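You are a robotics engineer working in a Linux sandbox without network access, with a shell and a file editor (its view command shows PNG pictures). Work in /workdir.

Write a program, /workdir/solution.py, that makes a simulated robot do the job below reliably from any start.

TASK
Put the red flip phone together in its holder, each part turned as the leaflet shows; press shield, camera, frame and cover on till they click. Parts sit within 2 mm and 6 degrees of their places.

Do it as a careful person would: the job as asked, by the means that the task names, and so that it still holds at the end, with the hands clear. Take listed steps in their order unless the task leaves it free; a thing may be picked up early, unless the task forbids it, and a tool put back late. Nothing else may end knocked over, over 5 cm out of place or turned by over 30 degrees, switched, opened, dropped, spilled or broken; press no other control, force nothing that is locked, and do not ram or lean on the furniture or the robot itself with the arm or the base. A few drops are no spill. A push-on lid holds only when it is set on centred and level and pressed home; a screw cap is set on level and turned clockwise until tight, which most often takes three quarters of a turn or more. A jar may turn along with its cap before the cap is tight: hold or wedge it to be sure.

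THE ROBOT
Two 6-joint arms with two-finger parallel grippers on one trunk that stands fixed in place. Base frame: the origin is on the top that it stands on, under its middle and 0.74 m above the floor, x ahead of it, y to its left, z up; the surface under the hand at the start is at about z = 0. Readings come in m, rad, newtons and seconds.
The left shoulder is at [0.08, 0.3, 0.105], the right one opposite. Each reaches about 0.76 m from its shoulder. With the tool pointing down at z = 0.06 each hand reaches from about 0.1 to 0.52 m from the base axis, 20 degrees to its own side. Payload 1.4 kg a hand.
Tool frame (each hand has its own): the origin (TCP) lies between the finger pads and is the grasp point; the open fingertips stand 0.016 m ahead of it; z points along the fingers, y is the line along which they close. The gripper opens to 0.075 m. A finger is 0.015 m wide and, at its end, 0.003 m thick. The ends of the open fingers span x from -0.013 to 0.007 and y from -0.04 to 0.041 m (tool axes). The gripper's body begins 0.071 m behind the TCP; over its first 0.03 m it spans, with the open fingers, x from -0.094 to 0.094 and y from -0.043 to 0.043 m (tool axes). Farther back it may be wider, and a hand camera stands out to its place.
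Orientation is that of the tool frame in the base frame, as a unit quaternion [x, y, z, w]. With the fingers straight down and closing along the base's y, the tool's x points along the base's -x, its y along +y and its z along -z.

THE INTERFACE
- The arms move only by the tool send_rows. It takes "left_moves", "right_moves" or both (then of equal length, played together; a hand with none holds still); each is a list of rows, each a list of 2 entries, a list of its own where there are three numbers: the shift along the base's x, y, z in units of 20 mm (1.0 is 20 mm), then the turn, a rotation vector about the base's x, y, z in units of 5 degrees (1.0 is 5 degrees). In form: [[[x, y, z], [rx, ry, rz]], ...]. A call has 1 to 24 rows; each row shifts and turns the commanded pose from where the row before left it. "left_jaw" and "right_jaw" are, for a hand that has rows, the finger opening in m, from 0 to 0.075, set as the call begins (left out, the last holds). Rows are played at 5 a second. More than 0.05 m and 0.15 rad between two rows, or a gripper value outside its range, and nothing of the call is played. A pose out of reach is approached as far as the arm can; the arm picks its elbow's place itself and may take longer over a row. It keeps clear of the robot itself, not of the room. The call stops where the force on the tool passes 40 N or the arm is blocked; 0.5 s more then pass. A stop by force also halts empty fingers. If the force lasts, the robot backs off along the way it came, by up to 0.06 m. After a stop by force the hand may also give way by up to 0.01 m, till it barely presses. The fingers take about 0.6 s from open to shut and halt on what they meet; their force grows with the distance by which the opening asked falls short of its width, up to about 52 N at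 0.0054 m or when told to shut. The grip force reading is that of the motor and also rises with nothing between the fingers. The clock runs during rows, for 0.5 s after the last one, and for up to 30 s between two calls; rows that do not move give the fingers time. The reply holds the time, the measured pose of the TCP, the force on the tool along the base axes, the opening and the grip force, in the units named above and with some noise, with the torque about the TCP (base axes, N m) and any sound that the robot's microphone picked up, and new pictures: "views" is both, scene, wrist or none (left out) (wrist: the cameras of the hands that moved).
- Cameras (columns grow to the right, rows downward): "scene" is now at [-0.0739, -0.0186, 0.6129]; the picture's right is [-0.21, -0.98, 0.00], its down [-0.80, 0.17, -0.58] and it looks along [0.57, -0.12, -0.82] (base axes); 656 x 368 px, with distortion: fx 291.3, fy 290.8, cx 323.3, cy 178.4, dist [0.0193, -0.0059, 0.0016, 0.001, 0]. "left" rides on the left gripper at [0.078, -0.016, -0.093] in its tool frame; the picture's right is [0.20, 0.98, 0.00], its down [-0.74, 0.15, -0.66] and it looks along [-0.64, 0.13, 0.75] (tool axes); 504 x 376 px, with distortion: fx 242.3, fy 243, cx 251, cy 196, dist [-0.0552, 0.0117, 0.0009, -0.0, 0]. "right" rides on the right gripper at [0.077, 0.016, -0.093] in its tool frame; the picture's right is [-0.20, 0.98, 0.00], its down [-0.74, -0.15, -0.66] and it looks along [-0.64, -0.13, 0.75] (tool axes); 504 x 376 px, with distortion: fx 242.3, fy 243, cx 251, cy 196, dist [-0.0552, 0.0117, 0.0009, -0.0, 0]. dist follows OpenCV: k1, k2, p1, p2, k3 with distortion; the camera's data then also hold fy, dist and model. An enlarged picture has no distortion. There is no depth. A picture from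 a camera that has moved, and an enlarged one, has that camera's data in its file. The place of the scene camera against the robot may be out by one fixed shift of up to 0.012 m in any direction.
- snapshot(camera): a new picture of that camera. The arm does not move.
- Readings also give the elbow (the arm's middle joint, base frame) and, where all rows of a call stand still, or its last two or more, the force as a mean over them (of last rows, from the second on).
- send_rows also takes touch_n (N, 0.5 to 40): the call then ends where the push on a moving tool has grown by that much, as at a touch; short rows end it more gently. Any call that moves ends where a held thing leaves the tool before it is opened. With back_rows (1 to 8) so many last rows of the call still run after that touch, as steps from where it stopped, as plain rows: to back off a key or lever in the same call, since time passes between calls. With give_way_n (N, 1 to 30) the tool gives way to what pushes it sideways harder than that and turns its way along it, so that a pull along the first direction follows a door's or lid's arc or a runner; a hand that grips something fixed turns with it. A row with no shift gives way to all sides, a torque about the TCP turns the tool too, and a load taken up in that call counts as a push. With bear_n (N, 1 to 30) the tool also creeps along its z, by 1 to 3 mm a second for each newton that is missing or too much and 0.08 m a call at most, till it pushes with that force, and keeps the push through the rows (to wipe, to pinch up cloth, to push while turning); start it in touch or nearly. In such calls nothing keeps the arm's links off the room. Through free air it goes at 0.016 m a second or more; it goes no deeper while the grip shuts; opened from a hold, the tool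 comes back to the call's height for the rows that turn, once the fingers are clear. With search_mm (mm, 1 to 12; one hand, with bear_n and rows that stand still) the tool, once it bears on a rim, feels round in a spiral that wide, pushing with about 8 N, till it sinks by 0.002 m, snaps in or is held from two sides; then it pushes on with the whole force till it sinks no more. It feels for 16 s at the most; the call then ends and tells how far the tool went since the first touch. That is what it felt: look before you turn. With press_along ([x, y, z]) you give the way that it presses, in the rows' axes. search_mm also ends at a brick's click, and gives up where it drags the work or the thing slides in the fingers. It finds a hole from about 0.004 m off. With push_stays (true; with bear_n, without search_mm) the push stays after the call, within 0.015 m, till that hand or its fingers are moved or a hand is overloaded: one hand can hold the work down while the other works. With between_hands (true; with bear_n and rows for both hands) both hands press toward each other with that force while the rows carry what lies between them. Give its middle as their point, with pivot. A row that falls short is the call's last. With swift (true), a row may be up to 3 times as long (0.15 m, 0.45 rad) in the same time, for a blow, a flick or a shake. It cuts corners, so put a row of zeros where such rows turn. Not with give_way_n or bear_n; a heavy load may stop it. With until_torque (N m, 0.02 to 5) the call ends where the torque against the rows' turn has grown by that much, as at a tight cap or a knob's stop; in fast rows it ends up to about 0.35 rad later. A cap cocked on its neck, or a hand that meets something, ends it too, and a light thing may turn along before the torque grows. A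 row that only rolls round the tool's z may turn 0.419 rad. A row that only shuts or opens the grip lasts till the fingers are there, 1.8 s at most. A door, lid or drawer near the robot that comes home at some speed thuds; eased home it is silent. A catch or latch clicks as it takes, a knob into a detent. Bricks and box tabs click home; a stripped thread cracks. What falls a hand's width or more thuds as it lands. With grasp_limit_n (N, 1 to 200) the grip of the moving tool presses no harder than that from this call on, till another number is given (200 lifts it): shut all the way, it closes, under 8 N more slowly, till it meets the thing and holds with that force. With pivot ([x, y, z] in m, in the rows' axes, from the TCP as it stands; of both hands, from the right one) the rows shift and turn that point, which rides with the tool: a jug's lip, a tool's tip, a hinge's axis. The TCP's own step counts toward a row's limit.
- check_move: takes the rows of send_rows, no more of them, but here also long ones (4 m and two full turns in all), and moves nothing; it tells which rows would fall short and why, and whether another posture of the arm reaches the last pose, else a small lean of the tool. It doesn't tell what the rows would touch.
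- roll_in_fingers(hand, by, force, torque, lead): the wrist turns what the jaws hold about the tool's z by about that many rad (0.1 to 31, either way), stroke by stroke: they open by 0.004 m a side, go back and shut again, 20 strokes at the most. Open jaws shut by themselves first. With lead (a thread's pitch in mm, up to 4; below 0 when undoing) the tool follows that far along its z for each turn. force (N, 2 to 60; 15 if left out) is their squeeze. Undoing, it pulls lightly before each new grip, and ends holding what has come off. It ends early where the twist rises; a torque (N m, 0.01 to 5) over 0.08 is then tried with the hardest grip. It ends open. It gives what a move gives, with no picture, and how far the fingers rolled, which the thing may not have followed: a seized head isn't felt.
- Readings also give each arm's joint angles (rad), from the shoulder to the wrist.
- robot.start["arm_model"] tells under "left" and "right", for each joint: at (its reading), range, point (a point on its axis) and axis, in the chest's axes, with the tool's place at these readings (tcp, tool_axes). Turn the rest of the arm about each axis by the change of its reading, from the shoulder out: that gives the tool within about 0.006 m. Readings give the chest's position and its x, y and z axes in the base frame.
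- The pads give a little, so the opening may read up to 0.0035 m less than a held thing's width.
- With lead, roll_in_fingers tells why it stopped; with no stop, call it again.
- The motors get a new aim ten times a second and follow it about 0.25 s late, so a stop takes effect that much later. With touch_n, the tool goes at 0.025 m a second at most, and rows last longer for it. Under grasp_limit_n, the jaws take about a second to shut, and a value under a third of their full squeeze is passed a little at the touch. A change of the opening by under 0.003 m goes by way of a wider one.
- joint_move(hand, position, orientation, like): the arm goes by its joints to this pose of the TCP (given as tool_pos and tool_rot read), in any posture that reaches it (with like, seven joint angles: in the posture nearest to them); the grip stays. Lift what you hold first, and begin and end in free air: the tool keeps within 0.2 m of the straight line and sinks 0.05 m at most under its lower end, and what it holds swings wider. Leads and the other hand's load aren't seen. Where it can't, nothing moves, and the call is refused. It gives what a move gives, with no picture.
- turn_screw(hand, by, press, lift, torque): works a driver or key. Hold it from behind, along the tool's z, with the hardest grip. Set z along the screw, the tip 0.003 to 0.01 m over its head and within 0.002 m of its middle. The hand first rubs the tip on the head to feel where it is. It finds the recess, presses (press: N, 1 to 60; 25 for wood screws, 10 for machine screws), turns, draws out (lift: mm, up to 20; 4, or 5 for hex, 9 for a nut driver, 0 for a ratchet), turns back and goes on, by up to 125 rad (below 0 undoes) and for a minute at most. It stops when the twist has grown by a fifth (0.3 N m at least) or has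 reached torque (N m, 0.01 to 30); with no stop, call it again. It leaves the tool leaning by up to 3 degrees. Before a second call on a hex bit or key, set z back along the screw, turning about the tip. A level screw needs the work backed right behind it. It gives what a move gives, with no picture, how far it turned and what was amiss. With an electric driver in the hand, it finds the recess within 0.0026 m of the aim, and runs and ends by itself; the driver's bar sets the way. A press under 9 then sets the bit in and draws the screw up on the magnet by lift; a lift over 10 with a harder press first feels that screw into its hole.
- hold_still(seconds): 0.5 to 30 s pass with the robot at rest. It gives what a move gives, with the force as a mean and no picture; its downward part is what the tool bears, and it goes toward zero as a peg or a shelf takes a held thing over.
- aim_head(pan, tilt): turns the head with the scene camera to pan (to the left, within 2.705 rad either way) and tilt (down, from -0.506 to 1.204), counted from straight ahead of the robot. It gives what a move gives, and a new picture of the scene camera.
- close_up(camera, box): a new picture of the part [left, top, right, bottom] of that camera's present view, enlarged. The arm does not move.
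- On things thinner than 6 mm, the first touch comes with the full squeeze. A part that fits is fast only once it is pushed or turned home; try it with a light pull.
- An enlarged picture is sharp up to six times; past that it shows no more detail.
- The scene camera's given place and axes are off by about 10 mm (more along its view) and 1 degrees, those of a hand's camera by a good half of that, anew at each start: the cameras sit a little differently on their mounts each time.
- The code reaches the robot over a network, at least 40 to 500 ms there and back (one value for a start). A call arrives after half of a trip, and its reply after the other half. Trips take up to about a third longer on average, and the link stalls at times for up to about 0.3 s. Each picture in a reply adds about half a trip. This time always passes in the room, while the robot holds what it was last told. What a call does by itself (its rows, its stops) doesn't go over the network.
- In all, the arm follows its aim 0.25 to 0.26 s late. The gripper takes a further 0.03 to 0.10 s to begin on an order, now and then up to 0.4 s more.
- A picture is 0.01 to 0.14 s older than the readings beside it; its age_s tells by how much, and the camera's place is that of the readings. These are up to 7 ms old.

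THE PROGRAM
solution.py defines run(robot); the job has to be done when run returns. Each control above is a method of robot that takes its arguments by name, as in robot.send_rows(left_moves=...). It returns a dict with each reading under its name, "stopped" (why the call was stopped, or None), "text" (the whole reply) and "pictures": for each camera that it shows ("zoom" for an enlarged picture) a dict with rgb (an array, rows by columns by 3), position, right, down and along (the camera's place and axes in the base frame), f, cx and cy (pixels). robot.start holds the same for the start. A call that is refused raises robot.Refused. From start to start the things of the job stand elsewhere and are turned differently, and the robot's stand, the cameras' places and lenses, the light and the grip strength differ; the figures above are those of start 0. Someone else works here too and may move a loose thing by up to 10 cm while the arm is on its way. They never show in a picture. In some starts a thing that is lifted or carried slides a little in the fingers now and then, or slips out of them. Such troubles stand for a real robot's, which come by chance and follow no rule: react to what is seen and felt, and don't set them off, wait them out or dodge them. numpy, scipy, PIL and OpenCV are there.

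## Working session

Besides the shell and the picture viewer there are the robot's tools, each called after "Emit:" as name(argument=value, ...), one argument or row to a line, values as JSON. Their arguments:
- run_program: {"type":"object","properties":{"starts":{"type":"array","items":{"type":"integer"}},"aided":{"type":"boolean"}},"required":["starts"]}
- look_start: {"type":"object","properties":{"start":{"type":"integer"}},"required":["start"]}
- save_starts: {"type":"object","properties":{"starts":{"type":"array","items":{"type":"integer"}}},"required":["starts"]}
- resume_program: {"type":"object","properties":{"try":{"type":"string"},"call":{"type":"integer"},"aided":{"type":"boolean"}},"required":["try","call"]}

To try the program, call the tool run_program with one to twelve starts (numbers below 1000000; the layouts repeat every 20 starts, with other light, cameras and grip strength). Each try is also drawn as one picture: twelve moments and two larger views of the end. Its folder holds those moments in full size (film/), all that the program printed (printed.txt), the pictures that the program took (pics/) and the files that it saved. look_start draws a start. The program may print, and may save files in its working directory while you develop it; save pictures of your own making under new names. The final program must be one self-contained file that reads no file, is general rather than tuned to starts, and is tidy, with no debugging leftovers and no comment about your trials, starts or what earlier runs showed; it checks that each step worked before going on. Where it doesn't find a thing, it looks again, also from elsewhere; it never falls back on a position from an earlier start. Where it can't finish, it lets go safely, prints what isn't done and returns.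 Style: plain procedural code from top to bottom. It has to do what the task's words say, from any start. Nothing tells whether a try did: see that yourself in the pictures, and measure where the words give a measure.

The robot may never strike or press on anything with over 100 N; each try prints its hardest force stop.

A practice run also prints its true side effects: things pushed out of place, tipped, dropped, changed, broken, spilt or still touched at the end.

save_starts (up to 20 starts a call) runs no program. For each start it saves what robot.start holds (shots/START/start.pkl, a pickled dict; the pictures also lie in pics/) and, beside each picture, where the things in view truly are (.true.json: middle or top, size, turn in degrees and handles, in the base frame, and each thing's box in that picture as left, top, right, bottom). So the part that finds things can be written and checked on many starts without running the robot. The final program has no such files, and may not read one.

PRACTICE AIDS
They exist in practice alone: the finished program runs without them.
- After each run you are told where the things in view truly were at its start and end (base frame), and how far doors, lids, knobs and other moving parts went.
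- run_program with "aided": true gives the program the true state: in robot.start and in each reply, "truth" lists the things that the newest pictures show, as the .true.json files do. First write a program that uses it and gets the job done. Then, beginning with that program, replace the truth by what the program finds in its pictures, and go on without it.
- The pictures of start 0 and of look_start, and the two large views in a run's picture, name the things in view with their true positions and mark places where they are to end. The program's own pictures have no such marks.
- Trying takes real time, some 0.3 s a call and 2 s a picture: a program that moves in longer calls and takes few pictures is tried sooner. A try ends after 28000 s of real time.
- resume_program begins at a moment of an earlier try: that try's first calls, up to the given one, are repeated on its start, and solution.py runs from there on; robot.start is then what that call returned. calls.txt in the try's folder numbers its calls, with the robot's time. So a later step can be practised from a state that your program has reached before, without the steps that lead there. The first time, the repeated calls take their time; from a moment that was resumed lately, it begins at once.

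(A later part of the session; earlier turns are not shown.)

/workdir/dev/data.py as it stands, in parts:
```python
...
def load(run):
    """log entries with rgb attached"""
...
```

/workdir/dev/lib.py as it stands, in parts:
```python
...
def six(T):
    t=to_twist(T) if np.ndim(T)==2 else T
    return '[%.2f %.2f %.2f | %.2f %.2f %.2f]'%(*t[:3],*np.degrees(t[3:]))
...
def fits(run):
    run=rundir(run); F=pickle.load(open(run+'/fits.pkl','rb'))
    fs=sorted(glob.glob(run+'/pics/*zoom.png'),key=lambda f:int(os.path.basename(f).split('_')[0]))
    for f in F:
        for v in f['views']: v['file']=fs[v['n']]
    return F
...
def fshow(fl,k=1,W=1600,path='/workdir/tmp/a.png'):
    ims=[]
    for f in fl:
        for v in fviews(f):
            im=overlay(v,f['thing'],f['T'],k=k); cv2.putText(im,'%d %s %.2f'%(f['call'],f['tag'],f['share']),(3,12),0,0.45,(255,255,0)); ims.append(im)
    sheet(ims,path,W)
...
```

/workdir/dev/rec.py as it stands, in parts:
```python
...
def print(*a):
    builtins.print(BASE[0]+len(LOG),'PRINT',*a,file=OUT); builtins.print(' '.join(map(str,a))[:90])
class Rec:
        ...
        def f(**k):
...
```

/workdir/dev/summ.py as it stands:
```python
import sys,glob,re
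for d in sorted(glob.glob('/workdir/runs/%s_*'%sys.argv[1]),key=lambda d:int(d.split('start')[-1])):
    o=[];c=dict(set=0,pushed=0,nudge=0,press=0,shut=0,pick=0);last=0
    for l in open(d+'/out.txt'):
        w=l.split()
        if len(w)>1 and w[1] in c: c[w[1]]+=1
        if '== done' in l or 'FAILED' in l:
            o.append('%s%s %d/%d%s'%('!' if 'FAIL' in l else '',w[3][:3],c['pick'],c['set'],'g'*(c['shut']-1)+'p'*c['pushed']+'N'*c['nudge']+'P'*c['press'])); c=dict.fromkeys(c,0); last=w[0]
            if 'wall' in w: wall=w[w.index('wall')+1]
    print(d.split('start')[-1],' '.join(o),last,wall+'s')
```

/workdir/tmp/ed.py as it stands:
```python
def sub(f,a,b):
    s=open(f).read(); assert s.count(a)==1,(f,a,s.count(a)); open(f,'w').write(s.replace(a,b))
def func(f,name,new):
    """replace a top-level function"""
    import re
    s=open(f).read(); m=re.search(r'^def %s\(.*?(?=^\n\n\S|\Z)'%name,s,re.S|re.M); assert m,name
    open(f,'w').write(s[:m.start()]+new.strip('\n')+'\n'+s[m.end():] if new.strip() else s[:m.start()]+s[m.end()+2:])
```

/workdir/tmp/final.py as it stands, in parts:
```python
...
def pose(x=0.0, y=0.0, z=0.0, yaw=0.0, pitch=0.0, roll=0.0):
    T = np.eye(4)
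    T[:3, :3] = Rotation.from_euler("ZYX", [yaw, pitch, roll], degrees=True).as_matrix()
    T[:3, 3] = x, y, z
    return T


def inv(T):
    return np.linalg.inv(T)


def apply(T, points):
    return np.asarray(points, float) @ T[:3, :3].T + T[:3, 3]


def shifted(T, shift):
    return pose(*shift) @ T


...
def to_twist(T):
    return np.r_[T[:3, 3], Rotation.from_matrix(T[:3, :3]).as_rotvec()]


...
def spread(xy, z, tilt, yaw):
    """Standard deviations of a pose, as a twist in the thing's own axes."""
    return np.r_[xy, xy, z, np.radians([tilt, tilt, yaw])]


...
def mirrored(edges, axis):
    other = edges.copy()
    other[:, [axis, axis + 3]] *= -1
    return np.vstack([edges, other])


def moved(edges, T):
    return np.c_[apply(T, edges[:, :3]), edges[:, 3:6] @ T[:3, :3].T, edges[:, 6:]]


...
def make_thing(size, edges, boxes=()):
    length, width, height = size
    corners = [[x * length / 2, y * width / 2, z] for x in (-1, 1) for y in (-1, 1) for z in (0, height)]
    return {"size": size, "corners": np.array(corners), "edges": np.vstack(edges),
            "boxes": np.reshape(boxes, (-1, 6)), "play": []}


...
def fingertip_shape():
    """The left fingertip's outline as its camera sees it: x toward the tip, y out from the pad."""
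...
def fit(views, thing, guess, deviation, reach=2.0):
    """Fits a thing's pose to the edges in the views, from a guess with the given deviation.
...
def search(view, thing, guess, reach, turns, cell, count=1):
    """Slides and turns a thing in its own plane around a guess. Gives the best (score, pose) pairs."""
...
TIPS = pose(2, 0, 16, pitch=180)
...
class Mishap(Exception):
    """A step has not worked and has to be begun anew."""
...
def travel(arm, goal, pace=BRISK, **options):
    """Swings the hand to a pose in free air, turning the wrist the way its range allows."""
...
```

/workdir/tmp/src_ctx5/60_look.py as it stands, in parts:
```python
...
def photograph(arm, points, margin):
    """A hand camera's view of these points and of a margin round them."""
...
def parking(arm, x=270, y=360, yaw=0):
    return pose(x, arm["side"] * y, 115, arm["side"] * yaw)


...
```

Emit:
run_program(
  starts=[42,35,43,56,48,50,31,34,37,38],
)

```text
start 42: the program ran to its end; ended at 917 s after 618 calls; force stops 0; side effects: none; picture: runs/024_start42/film.png
truly, at the start (base frame, m): flip phone housing middle [0.188, -0.167, 0.007], turned 79.0 degrees; key mat middle [0.232, 0.091, 0.015], turned -118.0 degrees; circuit board middle [0.27, 0.161, 0.015], turned -118.0 degrees; sim card middle [0.365, -0.264, 0.013], turned -90.0 degrees; ringer middle [0.365, -0.314, 0.015], turned -90.0 degrees; flat battery middle [0.365, -0.373, 0.016], turned -90.0 degrees; shield can middle [0.365, -0.171, 0.014], turned -90.0 degrees; camera module middle [0.365, -0.219, 0.016], turned -90.0 degrees; middle frame middle [0.236, -0.424, 0.005], turned 66.0 degrees; battery cover middle [0.309, 0.235, 0.015], turned -118.0 degrees; narrow parts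 rest middle [0.365, -0.275, 0.007], turned -90.0 degrees; case hood middle [0.31, 0.465, 0.04], turned -90.0 degrees; wide parts rest middle [0.27, 0.161, 0.007], turned -118.0 degrees; usb board middle [0.36, 0.575, 0.02], turned -90.0 degrees; board rest middle [0.36, 0.575, 0.007], turned -90.0 degrees; leaflet middle [0.518, -0.004, 0.133], turned -88.0 degrees
truly, at the end (base frame, m): flip phone housing middle [0.273, -0.071, 0.017], turned -90.0 degrees; camera module middle [0.31, -0.083, 0.026], turned -94.0 degrees; middle frame middle [0.27, -0.07, 0.026], turned -90.0 degrees; battery cover middle [0.27, -0.07, 0.03], turned -91.0 degrees; case hood middle [0.31, 0.465, 0.04], turned -90.0 degrees; narrow parts rest middle [0.365, -0.275, 0.007], turned -90.0 degrees; wide parts rest middle [0.27, 0.161, 0.007], turned -118.0 degrees; usb board middle [0.36, 0.575, 0.02], turned -90.0 degrees; board rest middle [0.36, 0.575, 0.007], turned -90.0 degrees; leaflet middle [0.518, -0.004, 0.133], turned -88.0 degrees; leaflet middle [0.529, 0.71, 0.133], turned -90.0 degrees
board: stopped in row 9 (left hand): the held thing left the tool; the commanded pose is n
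board: stopped in row 8 (left hand): the held thing left the tool; the commanded pose is n
battery: stopped in row 22 (right hand): the held thing left the tool; the commanded pose 
The phone is put together.

start 35: the program ran to its end; ended at 121 s after 72 calls; force stops 0; side effects: none; picture: runs/024_start35/film.png
truly, at the start (base frame, m): flip phone housing middle [0.297, -0.131, 0.007], turned 100.0 degrees; key mat middle [0.365, 0.23, 0.015], turned -101.0 degrees; circuit board middle [0.381, 0.309, 0.015], turned -101.0 degrees; sim card middle [0.466, -0.099, 0.013], turned -89.0 degrees; ringer middle [0.466, -0.149, 0.015], turned -89.0 degrees; flat battery middle [0.466, -0.208, 0.016], turned -89.0 degrees; shield can middle [0.465, -0.006, 0.014], turned -89.0 degrees; camera module middle [0.465, -0.054, 0.016], turned -89.0 degrees; middle frame middle [0.188, 0.012, 0.005], turned -60.0 degrees; battery cover middle [0.397, 0.391, 0.015], turned -101.0 degrees; wide parts rest middle [0.381, 0.309, 0.007], turned -101.0 degrees; narrow parts rest middle [0.466, -0.11, 0.007], turned -89.0 degrees; leaflet middle [0.616, 0.143, 0.133], turned -88.0 degrees; case hood middle [0.41, 0.615, 0.04], turned -90.0 degrees
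truly, at the end (base frame, m): flip phone housing middle [0.297, -0.131, 0.007], turned 100.0 degrees; key mat middle [0.365, 0.23, 0.015], turned -101.0 degrees; circuit board middle [0.381, 0.309, 0.015], turned -101.0 degrees; sim card middle [0.466, -0.099, 0.013], turned -89.0 degrees; ringer middle [0.466, -0.149, 0.015], turned -89.0 degrees; flat battery middle [0.466, -0.208, 0.016], turned -89.0 degrees; shield can middle [0.465, -0.006, 0.014], turned -89.0 degrees; middle frame middle [0.188, 0.012, 0.005], turned -60.0 degrees; battery cover middle [0.397, 0.391, 0.015], turned -101.0 degrees; wide parts rest middle [0.381, 0.309, 0.007], turned -101.0 degrees; case hood middle [0.41, 0.615, 0.04], turned -90.0 degrees; narrow parts rest middle [0.466, -0.11, 0.007], turned -89.0 degrees; leaflet middle [0.616, 0.143, 0.133], turned -88.0 degrees
the right camera does not find its fingertips
the right camera does not find its fingertips
the right camera does not find its fingertips
the work place could not be made out
Not fitted: housing, key mat, board, shield, camera, sim, frame, ringer, battery, cover

start 43: the program ran to its end; ended at 844 s after 571 calls; force stops 0; side effects: none; picture: runs/024_start43/film.png
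truly, at the start (base frame, m): flip phone housing middle [0.189, -0.069, 0.007], turned 79.0 degrees; key mat middle [0.383, 0.133, 0.015], turned -104.0 degrees; circuit board middle [0.402, 0.211, 0.015], turned -104.0 degrees; sim card middle [0.465, -0.214, 0.013], turned -90.0 degrees; ringer middle [0.465, -0.264, 0.015], turned -90.0 degrees; flat battery middle [0.465, -0.323, 0.016], turned -90.0 degrees; shield can middle [0.465, -0.121, 0.014], turned -90.0 degrees; camera module middle [0.465, -0.169, 0.016], turned -90.0 degrees; middle frame middle [0.335, -0.169, 0.005], turned -67.0 degrees; battery cover middle [0.422, 0.293, 0.015], turned -104.0 degrees; wide parts rest middle [0.402, 0.211, 0.007], turned -104.0 degrees; narrow parts rest middle [0.465, -0.225, 0.007], turned -90.0 degrees; case hood middle [0.41, 0.515, 0.04], turned -90.0 degrees; leaflet middle [0.624, -0.023, 0.133], turned -91.0 degrees; contact plate middle [0.35, 0.635, 0.007], turned -90.0 degrees
truly, at the end (base frame, m): flip phone housing middle [0.373, -0.02, 0.017], turned -90.0 degrees; key mat middle [0.356, -0.02, 0.02], turned -90.0 degrees; circuit board middle [0.371, -0.02, 0.024], turned -90.0 degrees; camera module middle [0.411, -0.033, 0.026], turned -89.0 degrees; middle frame middle [0.37, -0.02, 0.026], turned -90.0 degrees; battery cover middle [0.37, -0.02, 0.03], turned -90.0 degrees; case hood middle [0.41, 0.515, 0.04], turned -90.0 degrees; wide parts rest middle [0.402, 0.211, 0.007], turned -104.0 degrees; narrow parts rest middle [0.465, -0.225, 0.007], turned -90.0 degrees; contact plate middle [0.35, 0.635, 0.007], turned -90.0 degrees; usb board middle [0.46, 0.625, 0.02], turned -90.0 degrees; board rest middle [0.46, 0.625, 0.007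], turned -90.0 degrees
board: stopped in row 11 (left hand): the held thing left the tool; the commanded pose is 
The phone is put together.

start 56: the program ran to its end; ended at 891 s after 598 calls; force stops 0; side effects: none; picture: runs/024_start56/film.png
truly, at the start (base frame, m): flip phone housing middle [0.465, -0.303, 0.007], turned 94.0 degrees; key mat middle [0.288, 0.212, 0.015], turned -69.0 degrees; circuit board middle [0.259, 0.287, 0.015], turned -69.0 degrees; sim card middle [0.389, -0.104, 0.013], turned -95.0 degrees; ringer middle [0.385, -0.154, 0.015], turned -95.0 degrees; flat battery middle [0.379, -0.213, 0.016], turned -95.0 degrees; shield can middle [0.398, -0.012, 0.014], turned -95.0 degrees; middle frame middle [0.206, -0.039, 0.005], turned -159.0 degrees; battery cover middle [0.229, 0.365, 0.015], turned -69.0 degrees; wide parts rest middle [0.259, 0.287, 0.007], turned -69.0 degrees; narrow parts rest middle [0.388, -0.115, 0.007], turned -95.0 degrees; leaflet middle [0.579, 0.08, 0.133], turned -90.0 degrees; case hood middle [0.36, 0.615, 0.04], turned -90.0 degrees; usb board middle [0.41, 0.725, 0.02], turned -90.0 degrees; board rest middle [0.41, 0.725, 0.007], turned -90.0 degrees
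truly, at the end (base frame, m): flip phone housing middle [0.323, 0.08, 0.017], turned -90.0 degrees; camera module middle [0.361, 0.067, 0.026], turned -90.0 degrees; middle frame middle [0.32, 0.08, 0.026], turned -89.0 degrees; battery cover middle [0.32, 0.08, 0.03], turned -90.0 degrees; wide parts rest middle [0.259, 0.287, 0.007], turned -69.0 degrees; case hood middle [0.36, 0.615, 0.04], turned -90.0 degrees; narrow parts rest middle [0.388, -0.115, 0.007], turned -95.0 degrees; leaflet middle [0.579, 0.08, 0.133], turned -90.0 degrees
The phone is put together.

start 48: the program ran to its end; ended at 1464 s after 910 calls; force stops 0; side effects: none; picture: runs/024_start48/film.png
truly, at the start (base frame, m): flip phone housing middle [0.224, -0.007, 0.007], turned -28.0 degrees; key mat middle [0.226, 0.202, 0.015], turned -123.0 degrees; circuit board middle [0.269, 0.269, 0.015], turned -123.0 degrees; sim card middle [0.409, -0.127, 0.013], turned -110.0 degrees; ringer middle [0.392, -0.173, 0.015], turned -110.0 degrees; flat battery middle [0.372, -0.229, 0.016], turned -110.0 degrees; shield can middle [0.441, -0.039, 0.014], turned -110.0 degrees; camera module middle [0.424, -0.084, 0.016], turned -110.0 degrees; middle frame middle [0.258, -0.23, 0.005], turned 63.0 degrees; battery cover middle [0.315, 0.34, 0.015], turned -123.0 degrees; wide parts rest middle [0.269, 0.269, 0.007], turned -123.0 degrees; narrow parts rest middle [0.405, -0.137, 0.007], turned -110.0 degrees; leaflet middle [0.615, 0.11, 0.133], turned -89.0 degrees; case hood middle [0.41, 0.615, 0.04], turned -90.0 degrees; usb board middle [0.46, 0.725, 0.02], turned -90.0 degrees
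truly, at the end (base frame, m): flip phone housing middle [0.373, 0.081, 0.017], turned -90.0 degrees; circuit board middle [0.371, 0.081, 0.024], turned -90.0 degrees; sim card middle [0.401, -0.129, 0.012], turned 138.0 degrees; ringer middle [0.392, -0.173, 0.015], turned -110.0 degrees; flat battery middle [0.372, -0.229, 0.016], turned -110.0 degrees; shield can middle [0.393, 0.087, 0.024], turned -93.0 degrees; middle frame middle [0.258, -0.23, 0.005], turned 63.0 degrees; battery cover middle [0.315, 0.34, 0.015], turned -123.0 degrees; wide parts rest middle [0.269, 0.269, 0.007], turned -123.0 degrees; narrow parts rest middle [0.405, -0.137, 0.007], turned -110.0 degrees; case hood middle [0.41, 0.615, 0.04], turned -90.0 degrees; leaflet middle [0.615, 0.11, 0.133], turned -89.0 degrees; usb board middle [0.46, 0.725, 0.02], turned -90.0 degrees; board rest middle [0.46, 0.725, 0.007], turned -90.0 degrees
camera: the arm fell short
camera: the arm fell short
camera: the arm fell short
sim: the fingers have not shut on the sim
sim: the sim is not to be found within reach
sim: the sim is not to be found within reach
sim: the sim is not to be found within reach
sim: the sim is not to be found within reach
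sim: the sim is not to be found within reach
sim: the sim is not to be found within reach
sim: the sim is not to be found within reach
sim: the sim is not to be found within reach
sim: the sim is not to be found within reach
sim: the sim is not to be found within reach
sim: the sim is not to be found within reach
the sim could not be fitted
Not fitted: sim, frame, ringer, battery, cover

start 50: the program ran to its end; ended at 975 s after 633 calls; force stops 0; side effects: none; picture: runs/024_start50/film.png
truly, at the start (base frame, m): flip phone housing middle [0.192, -0.162, 0.007], turned 34.0 degrees; key mat middle [0.298, 0.168, 0.015], turned -63.0 degrees; circuit board middle [0.262, 0.239, 0.015], turned -63.0 degrees; sim card middle [0.362, -0.153, 0.013], turned -83.0 degrees; ringer middle [0.369, -0.202, 0.015], turned -83.0 degrees; flat battery middle [0.376, -0.261, 0.016], turned -83.0 degrees; shield can middle [0.351, -0.061, 0.014], turned -83.0 degrees; middle frame middle [0.393, -0.355, 0.005], turned 112.0 degrees; battery cover middle [0.223, 0.314, 0.015], turned -63.0 degrees; narrow parts rest middle [0.364, -0.164, 0.007], turned -83.0 degrees; wide parts rest middle [0.262, 0.239, 0.007], turned -63.0 degrees; case hood middle [0.31, 0.565, 0.04], turned -90.0 degrees; leaflet middle [0.529, 0.03, 0.133], turned -90.0 degrees; usb board middle [0.36, 0.675, 0.02], turned -90.0 degrees; board rest middle [0.36, 0.675, 0.007], turned -90.0 degrees; contact plate middle [0.25, 0.685, 0.007], turned -90.0 degrees
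truly, at the end (base frame, m): flip phone housing middle [0.273, 0.029, 0.017], turned -90.0 degrees; camera module middle [0.31, 0.016, 0.026], turned -91.0 degrees; middle frame middle [0.27, 0.03, 0.026], turned -90.0 degrees; battery cover middle [0.27, 0.03, 0.03], turned -90.0 degrees; wide parts rest middle [0.262, 0.239, 0.007], turned -63.0 degrees; case hood middle [0.31, 0.565, 0.04], turned -90.0 degrees; narrow parts rest middle [0.364, -0.164, 0.007], turned -83.0 degrees; leaflet middle [0.529, 0.03, 0.133], turned -90.0 degrees
sim: stopped in row 4 (right hand): the held thing left the tool; the commanded pose is no
The phone is put together.

start 31: the program ran to its end; ended at 938 s after 652 calls; force stops 0; side effects: none; picture: runs/024_start31/film.png
truly, at the start (base frame, m): flip phone housing middle [0.283, -0.091, 0.007], turned -14.0 degrees; key mat middle [0.315, 0.161, 0.015], turned -68.0 degrees; circuit board middle [0.285, 0.235, 0.015], turned -68.0 degrees; sim card middle [0.454, -0.181, 0.013], turned -83.0 degrees; ringer middle [0.46, -0.231, 0.015], turned -83.0 degrees; flat battery middle [0.467, -0.289, 0.016], turned -83.0 degrees; shield can middle [0.443, -0.089, 0.014], turned -83.0 degrees; camera module middle [0.449, -0.136, 0.016], turned -83.0 degrees; middle frame middle [0.294, -0.299, 0.005], turned 68.0 degrees; battery cover middle [0.253, 0.313, 0.015], turned -68.0 degrees; narrow parts rest middle [0.456, -0.192, 0.007], turned -83.0 degrees; wide parts rest middle [0.285, 0.235, 0.007], turned -68.0 degrees; case hood middle [0.41, 0.565, 0.04], turned -90.0 degrees; leaflet middle [0.629, 0.03, 0.133], turned -90.0 degrees; board rest middle [0.46, 0.675, 0.007], turned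 -90.0 degrees; contact plate middle [0.35, 0.685, 0.007], turned -90.0 degrees
truly, at the end (base frame, m): flip phone housing middle [0.373, 0.03, 0.017], turned -90.0 degrees; camera module middle [0.41, 0.017, 0.026], turned -97.0 degrees; middle frame middle [0.37, 0.03, 0.026], turned -90.0 degrees; battery cover middle [0.37, 0.03, 0.03], turned -90.0 degrees; wide parts rest middle [0.285, 0.235, 0.007], turned -68.0 degrees; case hood middle [0.41, 0.565, 0.04], turned -90.0 degrees; narrow parts rest middle [0.456, -0.192, 0.007], turned -83.0 degrees; usb board middle [0.46, 0.675, 0.02], turned -90.0 degrees; board rest middle [0.46, 0.675, 0.007], turned -90.0 degrees
camera: the camera does not come to its seat
The phone is put together.

start 34: the program ran to its end; ended at 827 s after 561 calls; force stops 0; side effects: none; picture: runs/024_start34/film.png
truly, at the start (base frame, m): flip phone housing middle [0.285, -0.026, 0.007], turned 179.0 degrees; key mat middle [0.382, 0.223, 0.015], turned -54.0 degrees; circuit board middle [0.334, 0.288, 0.015], turned -54.0 degrees; sim card middle [0.439, -0.135, 0.013], turned -83.0 degrees; ringer middle [0.445, -0.184, 0.015], turned -83.0 degrees; flat battery middle [0.453, -0.243, 0.016], turned -83.0 degrees; shield can middle [0.427, -0.042, 0.014], turned -83.0 degrees; camera module middle [0.433, -0.09, 0.016], turned -83.0 degrees; middle frame middle [0.276, -0.203, 0.005], turned 103.0 degrees; battery cover middle [0.285, 0.355, 0.015], turned -54.0 degrees; wide parts rest middle [0.334, 0.288, 0.007], turned -54.0 degrees; narrow parts rest middle [0.44, -0.146, 0.007], turned -83.0 degrees; leaflet middle [0.614, 0.068, 0.133], turned -88.0 degrees; case hood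 middle [0.41, 0.615, 0.04], turned -90.0 degrees; usb board middle [0.46, 0.725, 0.02], turned -90.0 degrees; board rest middle [0.46, 0.725, 0.007], turned -90.0 degrees
truly, at the end (base frame, m): flip phone housing middle [0.373, 0.08, 0.017], turned -90.0 degrees; key mat middle [0.356, 0.08, 0.02], turned -90.0 degrees; circuit board middle [0.37, 0.08, 0.024], turned -90.0 degrees; camera module middle [0.41, 0.067, 0.026], turned -95.0 degrees; middle frame middle [0.37, 0.08, 0.026], turned -90.0 degrees; battery cover middle [0.37, 0.08, 0.03], turned -90.0 degrees; wide parts rest middle [0.334, 0.288, 0.007], turned -54.0 degrees; narrow parts rest middle [0.44, -0.146, 0.007], turned -83.0 degrees; case hood middle [0.41, 0.615, 0.04], turned -90.0 degrees; leaflet middle [0.614, 0.068, 0.133], turned -88.0 degrees
The phone is put together.

start 37: the program ran to its end; ended at 769 s after 496 calls; force stops 0; side effects: none; picture: runs/024_start37/film.png
truly, at the start (base frame, m): flip phone housing middle [0.192, 0.085, 0.007], turned -34.0 degrees; key mat middle [0.432, 0.208, 0.015], turned -85.0 degrees; circuit board middle [0.425, 0.287, 0.015], turned -85.0 degrees; sim card middle [0.454, -0.109, 0.013], turned -92.0 degrees; ringer middle [0.452, -0.159, 0.015], turned -92.0 degrees; flat battery middle [0.451, -0.218, 0.016], turned -92.0 degrees; shield can middle [0.457, -0.016, 0.014], turned -92.0 degrees; camera module middle [0.455, -0.064, 0.016], turned -92.0 degrees; middle frame middle [0.28, -0.061, 0.005], turned -120.0 degrees; battery cover middle [0.418, 0.371, 0.015], turned -85.0 degrees; wide parts rest middle [0.425, 0.287, 0.007], turned -85.0 degrees; narrow parts rest middle [0.454,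 -0.12, 0.007], turned -92.0 degrees; leaflet middle [0.622, 0.095, 0.133], turned -91.0 degrees; case hood middle [0.41, 0.615, 0.04], turned -90.0 degrees
truly, at the end (base frame, m): flip phone housing middle [0.373, 0.08, 0.017], turned -90.0 degrees; key mat middle [0.356, 0.079, 0.02], turned -90.0 degrees; circuit board middle [0.371, 0.079, 0.024], turned -90.0 degrees; camera module middle [0.411, 0.066, 0.026], turned -91.0 degrees; middle frame middle [0.37, 0.08, 0.026], turned -90.0 degrees; battery cover middle [0.37, 0.08, 0.03], turned -90.0 degrees; wide parts rest middle [0.425, 0.287, 0.007], turned -85.0 degrees; case hood middle [0.41, 0.615, 0.04], turned -90.0 degrees; narrow parts rest middle [0.454, -0.12, 0.007], turned -92.0 degrees; usb board middle [0.46, 0.725, 0.02], turned -90.0 degrees; leaflet middle [0.622, 0.095, 0.133], turned -91.0 degrees
frame: the frame is no longer where it was
The phone is put together.

start 38: the program ran to its end; ended at 612 s after 366 calls; force stops 0; side effects: none; picture: runs/024_start38/film.png
truly, at the start (base frame, m): flip phone housing middle [0.196, -0.033, 0.007], turned 33.0 degrees; key mat middle [0.344, 0.211, 0.015], turned -64.0 degrees; circuit board middle [0.309, 0.283, 0.015], turned -64.0 degrees; sim card middle [0.412, -0.096, 0.013], turned -87.0 degrees; ringer middle [0.415, -0.146, 0.015], turned -87.0 degrees; flat battery middle [0.418, -0.204, 0.016], turned -87.0 degrees; shield can middle [0.408, -0.003, 0.014], turned -87.0 degrees; middle frame middle [0.294, -0.236, 0.005], turned -21.0 degrees; battery cover middle [0.271, 0.358, 0.015], turned -64.0 degrees; wide parts rest middle [0.309, 0.283, 0.007], turned -64.0 degrees; narrow parts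 rest middle [0.413, -0.107, 0.007], turned -87.0 degrees; leaflet middle [0.569, 0.039, 0.133], turned -90.0 degrees; case hood middle [0.36, 0.615, 0.04], turned -90.0 degrees; usb board middle [0.41, 0.725, 0.02], turned -90.0 degrees; board rest middle [0.41, 0.725, 0.007], turned -90.0 degrees
truly, at the end (base frame, m): flip phone housing middle [0.323, 0.08, 0.017], turned -90.0 degrees; key mat middle [0.307, 0.08, 0.02], turned -91.0 degrees; circuit board middle [0.328, 0.239, 0.006], turned -65.0 degrees; sim card middle [0.412, -0.096, 0.013], turned -87.0 degrees; ringer middle [0.415, -0.146, 0.015], turned -87.0 degrees; flat battery middle [0.418, -0.204, 0.016], turned -87.0 degrees; shield can middle [0.408, -0.003, 0.014], turned -87.0 degrees; middle frame middle [0.294, -0.236, 0.005], turned -21.0 degrees; battery cover middle [0.271, 0.354, 0.015], turned -64.0 degrees; wide parts rest middle [0.308, 0.278, 0.007], turned -64.0 degrees; case hood middle [0.36, 0.615, 0.04], turned -90.0 degrees; narrow parts rest middle [0.413, -0.107, 0.007], turned -87.0 degrees; leaflet middle [0.569, 0.039, 0.133], turned -90.0 degrees
housing: stopped in row 21 (right hand): the held thing left the tool; the commanded pose 
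board: stopped in row 9 (left hand): the held thing left the tool; the commanded pose is n
board: the fingers have not shut on the board
board: the fingers have not shut on the board
board: the board is not in the hand as it was
board: the fingers have not shut on the board
board: the board is not in the hand as it was
board: the fingers have not shut on the board
board: the fingers have not shut on the board
board: the fingers have not shut on the board
board: the fingers have not shut on the board
board: the fingers have not shut on the board
the board could not be fitted
Not fitted: board, shield, camera, sim, frame, ringer, battery, cover
```

```bash
cd /workdir/dev; python3 summ.py 024; python3 - <<'E'
from lib import *
for run in sorted(glob.glob('/workdir/runs/02[34]_*')):
    F=[f for f in fits(run) if f['thing']['size']==(0,0,0)]
    print(run[-2:],' '.join('%.2f'%f['share'] for f in F[:8]),end=' | ')
F=[f for f in fits('024_start35') if f['thing']['size']==(0,0,0)]
fshow(F[1:5],k=0.5,W=1600)
E
```

```text
31 hou 4/5 key 4/8 boa 5/9N shi 4/3p cam 7/42NN sim 6/5 fra 10/5gP rin 6/6 bat 9/3 cov 5/3P 651 1407s
34 hou 4/4 key 4/6 boa 5/10 shi 4/6 cam 5/18N sim 4/8N fra 10/5gP rin 4/6 bat 4/5 cov 5/4P 560 1310s
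35  0 1310s
37 hou 4/4 key 5/6 boa 7/7 shi 8/5 cam 5/3P sim 5/7 fra 6/3P rin 5/8 bat 4/9 cov 5/4P 495 1141s
38 hou 10/4g key 5/10 131 324s
42 hou 8/3g key 4/5 boa 16/9gg shi 4/3 cam 6/21NP sim 4/9 fra 11/4gpP rin 5/11 bat 7/0 cov 5/5pP 616 1379s
43 hou 5/3 key 4/7 boa 7/2N shi 8/6 cam 4/17NN sim 5/12NN fra 6/4P rin 5/6 bat 4/4 cov 5/3P 570 1244s
48 hou 6/4 key 4/6 boa 4/9 shi 9/16P cam 6/45NNNPPPP 547 1330s
50 hou 4/4 key 5/6 boa 5/15 shi 6/6P cam 4/26P sim 10/4g fra 10/3gpP rin 5/4 bat 6/10 cov 5/5P 632 1400s
56 hou 11/5g key 5/10 boa 6/10 shi 4/3 cam 4/15NNP sim 5/14 fra 4/4P rin 5/10 bat 5/5 cov 5/4P 597 1316s
15 0.82 0.86 | t2 0.80 0.79 | 21 0.14 0.79 0.79 | 23 0.81 0.81 | 24 0.80 0.79 | 28 0.79 0.52 0.00 0.76 | 30 0.82 0.54 0.44 0.79 | 36 0.82 0.83 | 39 0.80 0.79 | t9 0.80 0.80 | 31 0.80 0.80 | 34 0.85 0.80 | 35 0.80 0.46 0.25 0.33 0.05 0.11 0.38 0.77 | 37 0.81 0.79 | 38 0.82 0.76 | 42 0.80 0.79 | 43 0.80 0.80 | 48 0.77 0.80 | 50 0.87 0.43 0.67 0.24 0.79 | 56 0.82 0.79 | 
```

View /workdir/tmp/a.png

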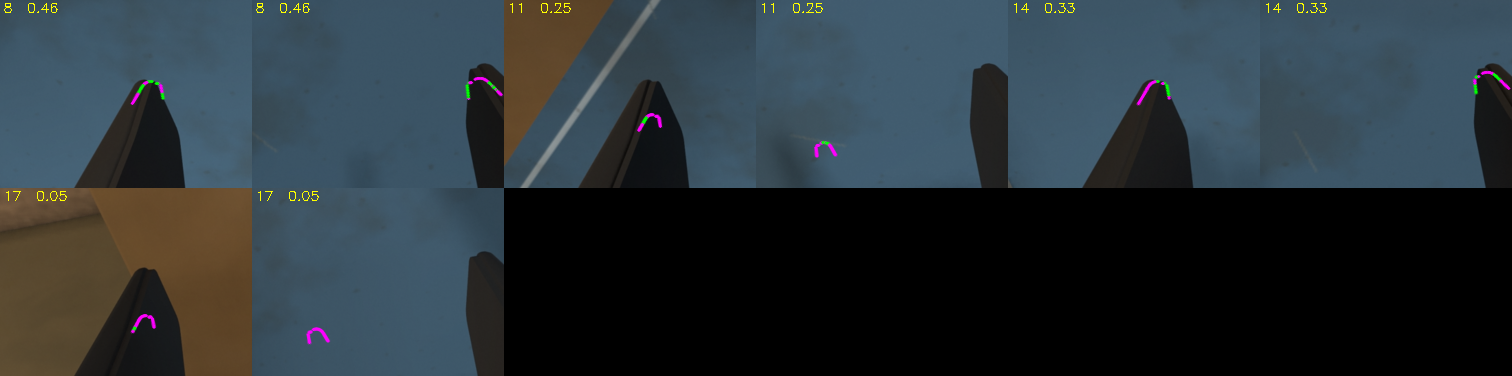

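```bash
cd /workdir/dev; python3 - <<'E'
from lib import *
nominal = pose(-0.8, 0, 1.7, pitch=-35) @ pose(yaw=180)
A=[]
for run in sorted(glob.glob('/workdir/runs/02[34]_*')):
    L=pickle.load(open(run+'/log.pkl','rb'))
    for f in [f for f in fits(run) if f['thing']['size']==(0,0,0) and f['share']>0.7][:2]:
        d=[d for d in L[:f['call']] if d['call']=='send_rows'][-1]; a='left' if 'left_moves' in d['args'] else 'right'
        R=pose(*1000*np.array(d[a+'_tool_pos'])); R[:3,:3]=Rotation.from_quat(d[a+'_tool_rot']).as_matrix(); R=R@TIPS
        t=to_twist(inv(R@nominal)@f['T']); A.append(np.r_[t[:3],np.degrees(t[3:])])
        if np.linalg.norm(t[:3])>14: print(run[-2:],a,six(t))
A=np.array(A); print(A.mean(0),A.std(0))
E
python3 - <<'E'
import pickle,glob,cv2,numpy as np
fs=sorted(glob.glob('/workdir/runs/024_start35/pics/*'))[:6]; print(fs)
E
```

```text
38 left [0.36 2.60 22.31 | 0.00 0.00 0.08]
38 right [-1.01 -0.37 19.65 | -0.00 0.00 0.47]
42 left [6.88 8.53 -10.16 | 0.00 -0.00 0.58]
43 left [3.46 2.82 13.49 | 0.00 -0.00 0.18]
48 left [3.72 -0.70 19.51 | 0.00 0.00 -0.12]
50 right [14.59 -4.31 -2.40 | -0.00 0.00 -0.30]
[ 3.28 -0.36  4.54  0.    0.    0.14] [3.82 3.51 7.33 0.   0.   0.36]
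['/workdir/runs/024_start35/pics/000_left.json', '/workdir/runs/024_start35/pics/000_left.png', '/workdir/runs/024_start35/pics/000_right.json', '/workdir/runs/024_start35/pics/000_right.png', '/workdir/runs/024_start35/pics/000_scene.json', '/workdir/runs/024_start35/pics/000_scene.png']
```

```bash
cd /workdir; python3 - <<'E'
import sys; sys.path.insert(0,'/workdir/tmp')
from ed import *
func('src/60_look.py','find_fingertips','''
def see_fingertips(arm, guess, reach):
    """Seeks both open fingertips within so many mm of a guess. Gives their pose and the share of edges that agree."""
    edges = mirrored(moved(fingertip_shape(), pose(y=37.5)), 1)
    views, hits, results = [], [], []
    for side in (1, -1):
        tip = make_thing((0, 0, 0), [moved(edges[side * edges[:, 1] > 0], pose(y=-37.5 * side))])
        views.append(photograph(arm, [apply(guess, [0, 37.5 * side, 0])], reach + 6))
        hits.append([T[:3, 3] for _, T in search(views[-1], tip, guess @ pose(y=37.5 * side), reach, [0], 0.25, 4)])
    eye = views[0]["camera"][:3, 3]
    for a in hits[0]:
        for b in hits[1]:
            shift = eye + ((a + b) / 2 - eye) * 75 / np.linalg.norm(a - b) - guess[:3, 3]
            results.append(fit(views, make_thing((0, 0, 0), [edges]), shifted(guess, shift), spread(3, 3, 0.05, 1), 1)[:2])
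    return max(results, key=lambda result: result[1])


def find_fingertips(arm):
    """Measures where the camera truly sits against the open fingertips."""
    nominal = pose(-0.8, 0, 1.7, pitch=-35) @ pose(yaw=180)
    for x, y, yaw in ((250, 300, -80), (220, 250, -50), (300, 300, -100), (300, 200, 0), (220, 200, 40), (350, 250, -60)):
        travel(arm, parking(arm, x, y, yaw), opening=75)
        T, _ = see_fingertips(arm, arm["hand"] @ nominal @ pose(3), 24)
        T, share = see_fingertips(arm, T, 8)
        if share > 0.7:
            arm["eye"] = nominal @ inv(T) @ arm["hand"] @ arm["eye"]
            return
    raise Mishap(f"the {arm['name']} camera does not find its fingertips")
''')
E
cat > dev/part.sh <<'E'
#!/bin/sh
# part.sh run previous-part [max lines]
awk -v p="== done $2" 'f{print} f&&/== done/{exit} index($0,p){f=1}' /workdir/runs/$1/out.txt | sed -E 's/([0-9]\.[0-9])[0-9]/\1/g' | cut -c1-100
E
chmod +x dev/part.sh; dev/part.sh 024_start34 shield | grep -v -E " (pick|touch) "
```

```text
190 on rest 1.0 [0.2 -0.0 -0.0 | -0.0 0.0 0.0] 1.0
190 grasp right 0.0 [-4.0 0.0 2.8 | 0.0 -18.0 0.0]
198 shut 10.1 [-1.7 0.0 2.7 | 0.2 -18.1 0.2] -0.5 Fz-1 s0.9
200 raw 1.0 [-4.8 0.1 0.0 | 1.2 -17.3 0.5] 10.1
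202 raw 1.0 [-4.3 0.1 -0.3 | 1.1 -17.6 0.4] 10.1
203 set 1.8 [1.5 -0.0 31.5 | 0.1 -0.0 1.0] 1.6 Fz-2 s0.8
205 raw 1.0 [-4.4 0.1 -0.3 | 1.1 -17.6 0.4] 10.1
206 set 1.7 [-1.6 -2.7 7.4 | -0.5 0.9 -0.6] 2.8 Fz-2 s0.8
208 raw 1.0 [-1.9 -0.3 -2.4 | -0.9 -16.0 -2.3] 10.1
209 set 3.9 [-3.9 -1.3 3.9 | 1.3 -1.1 2.5] 4.1 Fz4 s0.8
211 raw 0.9 [-4.3 0.1 -0.4 | 0.7 -17.5 0.1] 10.1
212 set 1.9 [1.9 0.1 8.4 | -0.8 0.9 -2.2] 2.1 Fz2 s0.8
214 raw 0.8 [-5.5 0.2 0.6 | 1.3 -17.3 0.7] 10.1
215 set 0.9 [2.5 -0.6 0.8 | -0.6 0.2 -1.4] 2.7 Fz3 s0.8
217 raw 0.9 [-5.7 0.2 0.7 | 1.3 -17.2 0.7] 10.1
218 set 0.7 [0.9 -1.0 0.6 | -0.2 -0.1 -0.5] 1.1 Fz1 s0.8
220 raw 0.9 [0.8 -0.7 -4.4 | -1.1 -18.2 -1.4] 10.1
221 set 5.9 [-6.0 0.2 5.9 | 1.6 1.1 2.1] 6.2 Fz2 s0.8
223 raw 1.0 [-3.8 0.0 -0.8 | 0.9 -17.9 0.1] 10.1
224 set 2.3 [4.8 0.2 7.6 | -1.0 0.3 -1.0] 4.9 Fz1 s0.8
226 raw 1.0 [-4.3 0.1 -0.3 | 1.2 -17.6 0.5] 10.1
227 set 1.8 [0.7 -0.4 11.4 | -0.9 -0.0 -1.2] 0.8 Fz2 s0.8
229 raw 0.8 [-5.3 0.2 0.5 | 1.4 -17.3 0.7] 10.1
230 set 1.0 [3.7 1.0 3.1 | -0.0 -0.9 -0.7] 3.8 Fz-2 s0.8
232 raw 0.9 [-4.6 0.1 -0.0 | 1.3 -17.5 0.4] 10.1
233 set 1.5 [-1.5 -0.7 11.2 | -0.5 -0.2 -0.2] 1.5 Fz3 s0.8
235 raw 0.9 [-5.5 0.2 0.6 | 1.4 -17.2 0.6] 10.3
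236 set 0.8 [0.7 -0.6 0.7 | -0.4 -0.2 -0.3] 0.7 Fz2 s0.8
238 raw 1.0 [-5.7 0.2 0.8 | 1.5 -17.0 0.5] 10.3
239 set 0.7 [0.7 -0.3 0.5 | -0.2 -0.3 -0.1] 0.7 Fz2 s0.8
241 raw 0.9 [-4.6 0.1 -0.0 | 1.1 -16.6 0.4] 10.3
242 set 1.5 [-1.4 -0.5 1.4 | 0.4 -0.5 0.1] 1.4 Fz4 s0.8
244 raw 0.8 [-3.5 -0.3 -1.5 | -2.3 -11.0 -2.5] 10.3
245 set 3.1 [-2.8 0.1 3.1 | 3.3 -5.6 3.5] 3.2 Fz4 s0.8
247 raw 0.9 [-4.2 0.0 -0.5 | 0.8 -17.5 0.0] 10.3
248 set 1.9 [0.7 0.1 9.6 | -0.1 3.5 -2.6] 1.0 Fz1 s0.8
250 raw 0.8 [-5.5 0.2 0.6 | 1.4 -17.3 0.6] 10.3
251 set 0.9 [1.9 -0.1 0.8 | -0.3 -0.2 -1.1] 2.0 Fz3 s0.8
253 raw 0.9 [-5.8 0.3 0.9 | 1.4 -15.2 0.1] 10.3
254 set 0.6 [0.3 -0.0 0.7 | -0.2 -2.2 -0.0] 0.4 Fz3 s0.8
262 result 0.9 [-2.3 1.2 0.8 | -0.3 5.3 -4.5] 2.8
267 nudge 0.0 [8.3 -7.2 0.0 | 0.0 0.0 0.0] Fz1 s0.8
268    ! send_rows ['heard: snap']
268 slid 0.0 [6.9 -4.7 -6.2 | 0.5 0.0 -0.0] Fz8 s0.8
275 result 0.9 [0.1 0.0 -0.6 | 0.0 0.6 -4.4] 0.5
275 == done camera wall 686 cpu 62 sim 403.1
```

```bash
cd /workdir; for s in 31 42 43 48 50 56 37; do echo "-- $s"; dev/part.sh 024_start$s shield | awk '/ shut /{print; getline; print} / raw /{r=$0} / set /{l=$0} / result /{if(l){print r; print l}; l=""; print} /nudge|press|heard/{print}' | cut -c1-70; done
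```

```text
-- 31
215 shut 10.0 [-4.3 0.0 2.0 | -0.1 -8.0 0.0] -2.1 Fz2 s0.9
217 raw 1.0 [-4.5 0.1 1.0 | -0.4 -7.6 -0.2] 10.0
345 raw 0.8 [-0.2 -0.6 -2.9 | -1.5 -10.0 -5.0] 10.0
346 set 4.4 [0.1 -0.2 4.2 | -0.5 0.0 -0.5] 0.3 Fz3 s0.8
354 result 0.5 [2.0 -0.1 2.1 | 2.1 -10.6 -7.0] 2.8
361 nudge 0.0 [-8.0 2.1 0.0 | 0.0 0.0 0.0] Fz2 s0.8
369 result 0.5 [-1.4 0.0 0.9 | 1.5 1.7 -5.6] 2.0
374 nudge 0.0 [9.9 -1.4 0.0 | 0.0 0.0 0.0] Fz2 s0.8
375    ! send_rows ['heard: snap']
382 result 0.8 [-0.2 -0.1 -0.0 | -0.7 0.8 -5.9] 0.8
-- 42
239 shut 10.1 [-4.0 -0.6 1.8 | -0.1 -3.8 -0.3] -2.4 Fz1 s1.0
241 raw 1.0 [-3.7 -0.0 0.7 | 0.6 -3.4 -0.5] 10.1
303 raw 0.9 [0.9 -1.4 -4.6 | -2.5 -6.0 -1.8] 10.0
304 set 6.2 [-0.4 0.3 6.0 | 2.7 -0.1 1.4] 0.6 Fz2 s0.9
312 result 0.8 [3.6 -0.4 1.2 | -0.7 -13.8 -1.4] 3.9
317 nudge 0.0 [-9.6 5.3 0.0 | 0.0 0.0 0.0] Fz1 s0.8
325 result 0.8 [-0.1 0.1 1.1 | -0.2 1.1 -4.1] 0.5
331    ! send_rows ['heard: snap']
331 press 1.0 [-1.3 1.2 4.9 | 0.4 -14.8 -0.3] Fz5 s0.8
338 result 0.9 [-0.2 -0.0 0.0 | -0.3 1.1 -3.4] 0.6
-- 43
204 shut 10.2 [-5.1 0.0 1.8 | 0.3 -3.6 -0.5] -1.8 Fz4 s0.9
206 raw 1.0 [-5.0 0.1 1.2 | 0.6 -3.6 -1.1] 10.2
256 raw 0.9 [0.2 -1.6 -4.1 | -4.8 -5.6 -2.8] 10.2
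257 set 5.9 [0.2 0.4 5.7 | 1.5 -0.7 -0.1] 0.4 Fz7 s0.8
266 result 0.8 [3.2 -0.5 1.6 | -0.9 -11.4 -3.3] 3.6
271 nudge 0.0 [-9.2 6.5 0.0 | 0.0 0.0 0.0] Fz1 s0.8
279 result 0.7 [2.3 0.1 1.7 | -1.5 -3.5 -0.1] 2.3
284 nudge 0.0 [-10.8 -1.9 0.0 | 0.0 0.0 0.0] Fz1 s0.8
286    ! send_rows ['heard: snap']
292 result 0.9 [-0.0 -0.0 0.1 | -0.6 -0.2 0.2] 0.1
-- 48
255 shut 10.2 [-2.8 -0.0 1.5 | -0.1 -14.0 -0.1] -1.5 Fz-0 s0.9
257 raw 1.0 [-3.6 -0.0 0.7 | -2.6 -13.1 0.9] 10.2
397 raw 0.6 [6.5 -3.0 -6.8 | -4.7 -18.0 -9.5] 10.2
398 set 8.5 [-0.0 -0.4 8.2 | 0.7 -1.1 -0.6] 0.5 Fz1 s0.8
406 result 0.5 [-0.7 0.0 0.3 | 0.0 9.9 0.7] 0.9
424 press 0.0 [-0.0 -0.5 -4.6 | 3.6 -18.0 -0.4] Fz18 s0.8
431 result 0.5 [-0.5 -0.2 0.0 | -3.1 8.2 -1.4] 0.7
436 nudge 0.0 [6.5 3.6 0.0 | 0.0 0.0 0.0] Fz1 s0.8
444 result 0.5 [-0.7 -0.2 0.2 | -3.4 9.1 -2.0] 1.0
464 press 0.0 [-0.8 -0.2 -4.9 | 3.3 -17.7 -0.3] Fz17 s0.8
471 result 0.5 [-2.9 -0.4 0.0 | -9.3 -7.1 -1.6] 3.2
476 nudge 0.0 [11.4 7.4 0.0 | 0.0 0.0 0.0] Fz2 s0.8
484 result 0.5 [-0.5 -0.3 0.1 | -1.9 7.1 -0.9] 0.6
500 press 0.0 [-0.6 0.8 -5.1 | 3.4 -18.0 -0.5] Fz21 s0.8
507 result 0.5 [-0.7 -0.2 0.3 | -3.5 8.4 -1.7] 0.9
512 nudge 0.0 [11.7 6.5 0.0 | 0.0 0.0 0.0] Fz2 s0.8
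520 result 0.5 [-0.5 -0.3 0.0 | -3.3 9.1 -1.2] 0.7
540 press 0.0 [-1.6 -0.8 -5.7 | 2.8 -17.2 -0.1] Fz16 s0.8
547 result 0.5 [-0.5 -0.3 0.0 | -3.7 8.1 -1.6] 0.7
-- 50
245 shut 10.3 [-2.8 -1.9 1.2 | 0.2 -4.0 -0.3] -2.8 Fz-0 s0.9
247 raw 1.0 [-3.2 -0.3 -0.4 | -10.1 -3.8 0.8] 10.3
324 raw 0.8 [-3.0 -0.5 -0.6 | -10.4 -4.4 -0.4] 10.3
325 set 2.9 [0.2 -0.4 2.6 | 1.9 -1.6 -0.6] 0.4 Fz8 s0.8
334 result 0.9 [-0.3 -0.4 1.2 | -0.4 0.4 -0.7] 0.5
341    ! send_rows ['heard: snap']
341 press 1.0 [-1.7 0.3 3.9 | 0.7 -15.0 -0.2] Fz11 s0.8
348 result 0.9 [-0.2 -0.0 0.1 | 0.0 0.7 -0.3] 0.3
-- 56
239 shut 10.1 [-3.4 0.1 1.2 | 0.1 -11.7 -0.0] -2.4 Fz1 s0.9
241 raw 1.0 [-3.3 0.0 0.2 | 1.5 -11.3 -0.7] 10.1
285 raw 0.8 [2.2 -1.2 -4.3 | -1.7 -14.2 -7.6] 10.1
286 set 5.8 [0.2 -0.5 5.4 | -0.8 -0.0 0.1] 0.5 Fz4 s0.8
294 result 0.8 [4.5 -2.4 1.9 | -0.5 0.5 -8.1] 5.3
299 nudge 0.0 [-10.5 8.4 0.0 | 0.0 0.0 0.0] Fz1 s0.8
307 result 0.7 [3.6 -0.2 1.3 | -0.2 -13.8 -4.7] 4.3
312 nudge 0.0 [-12.1 3.5 0.0 | 0.0 0.0 0.0] Fz1 s0.8
320 result 0.7 [-0.6 0.1 1.3 | -0.1 1.3 -2.7] 0.9
328    ! send_rows ['heard: snap']
328 press 1.0 [-2.4 0.6 3.0 | 0.4 -14.8 -0.1] Fz9 s0.8
335 result 0.8 [-0.3 -0.1 0.1 | -0.6 0.5 0.0] 0.3
-- 37
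197 shut 10.4 [-1.0 -0.5 3.2 | 0.1 -16.2 -0.1] -0.5 Fz0 s0.9
199 raw 0.9 [-2.2 0.2 1.7 | 2.2 -15.6 -1.3] 10.4
207 raw 0.9 [-2.0 0.1 1.3 | 1.0 -10.8 -2.6] 10.4
208 set 0.1 [0.6 -0.0 0.3 | 0.7 -4.9 1.1] 0.8 Fz4 s0.8
216 result 0.6 [0.4 -0.2 0.7 | -0.5 1.4 -1.2] 0.5
223    ! send_rows ['heard: snap']
223 press 1.0 [-0.9 -1.0 3.5 | 2.2 -16.3 -0.2] Fz7 s0.8
230 result 0.6 [-0.3 -0.4 0.2 | -0.3 0.2 -1.6] 0.6
```

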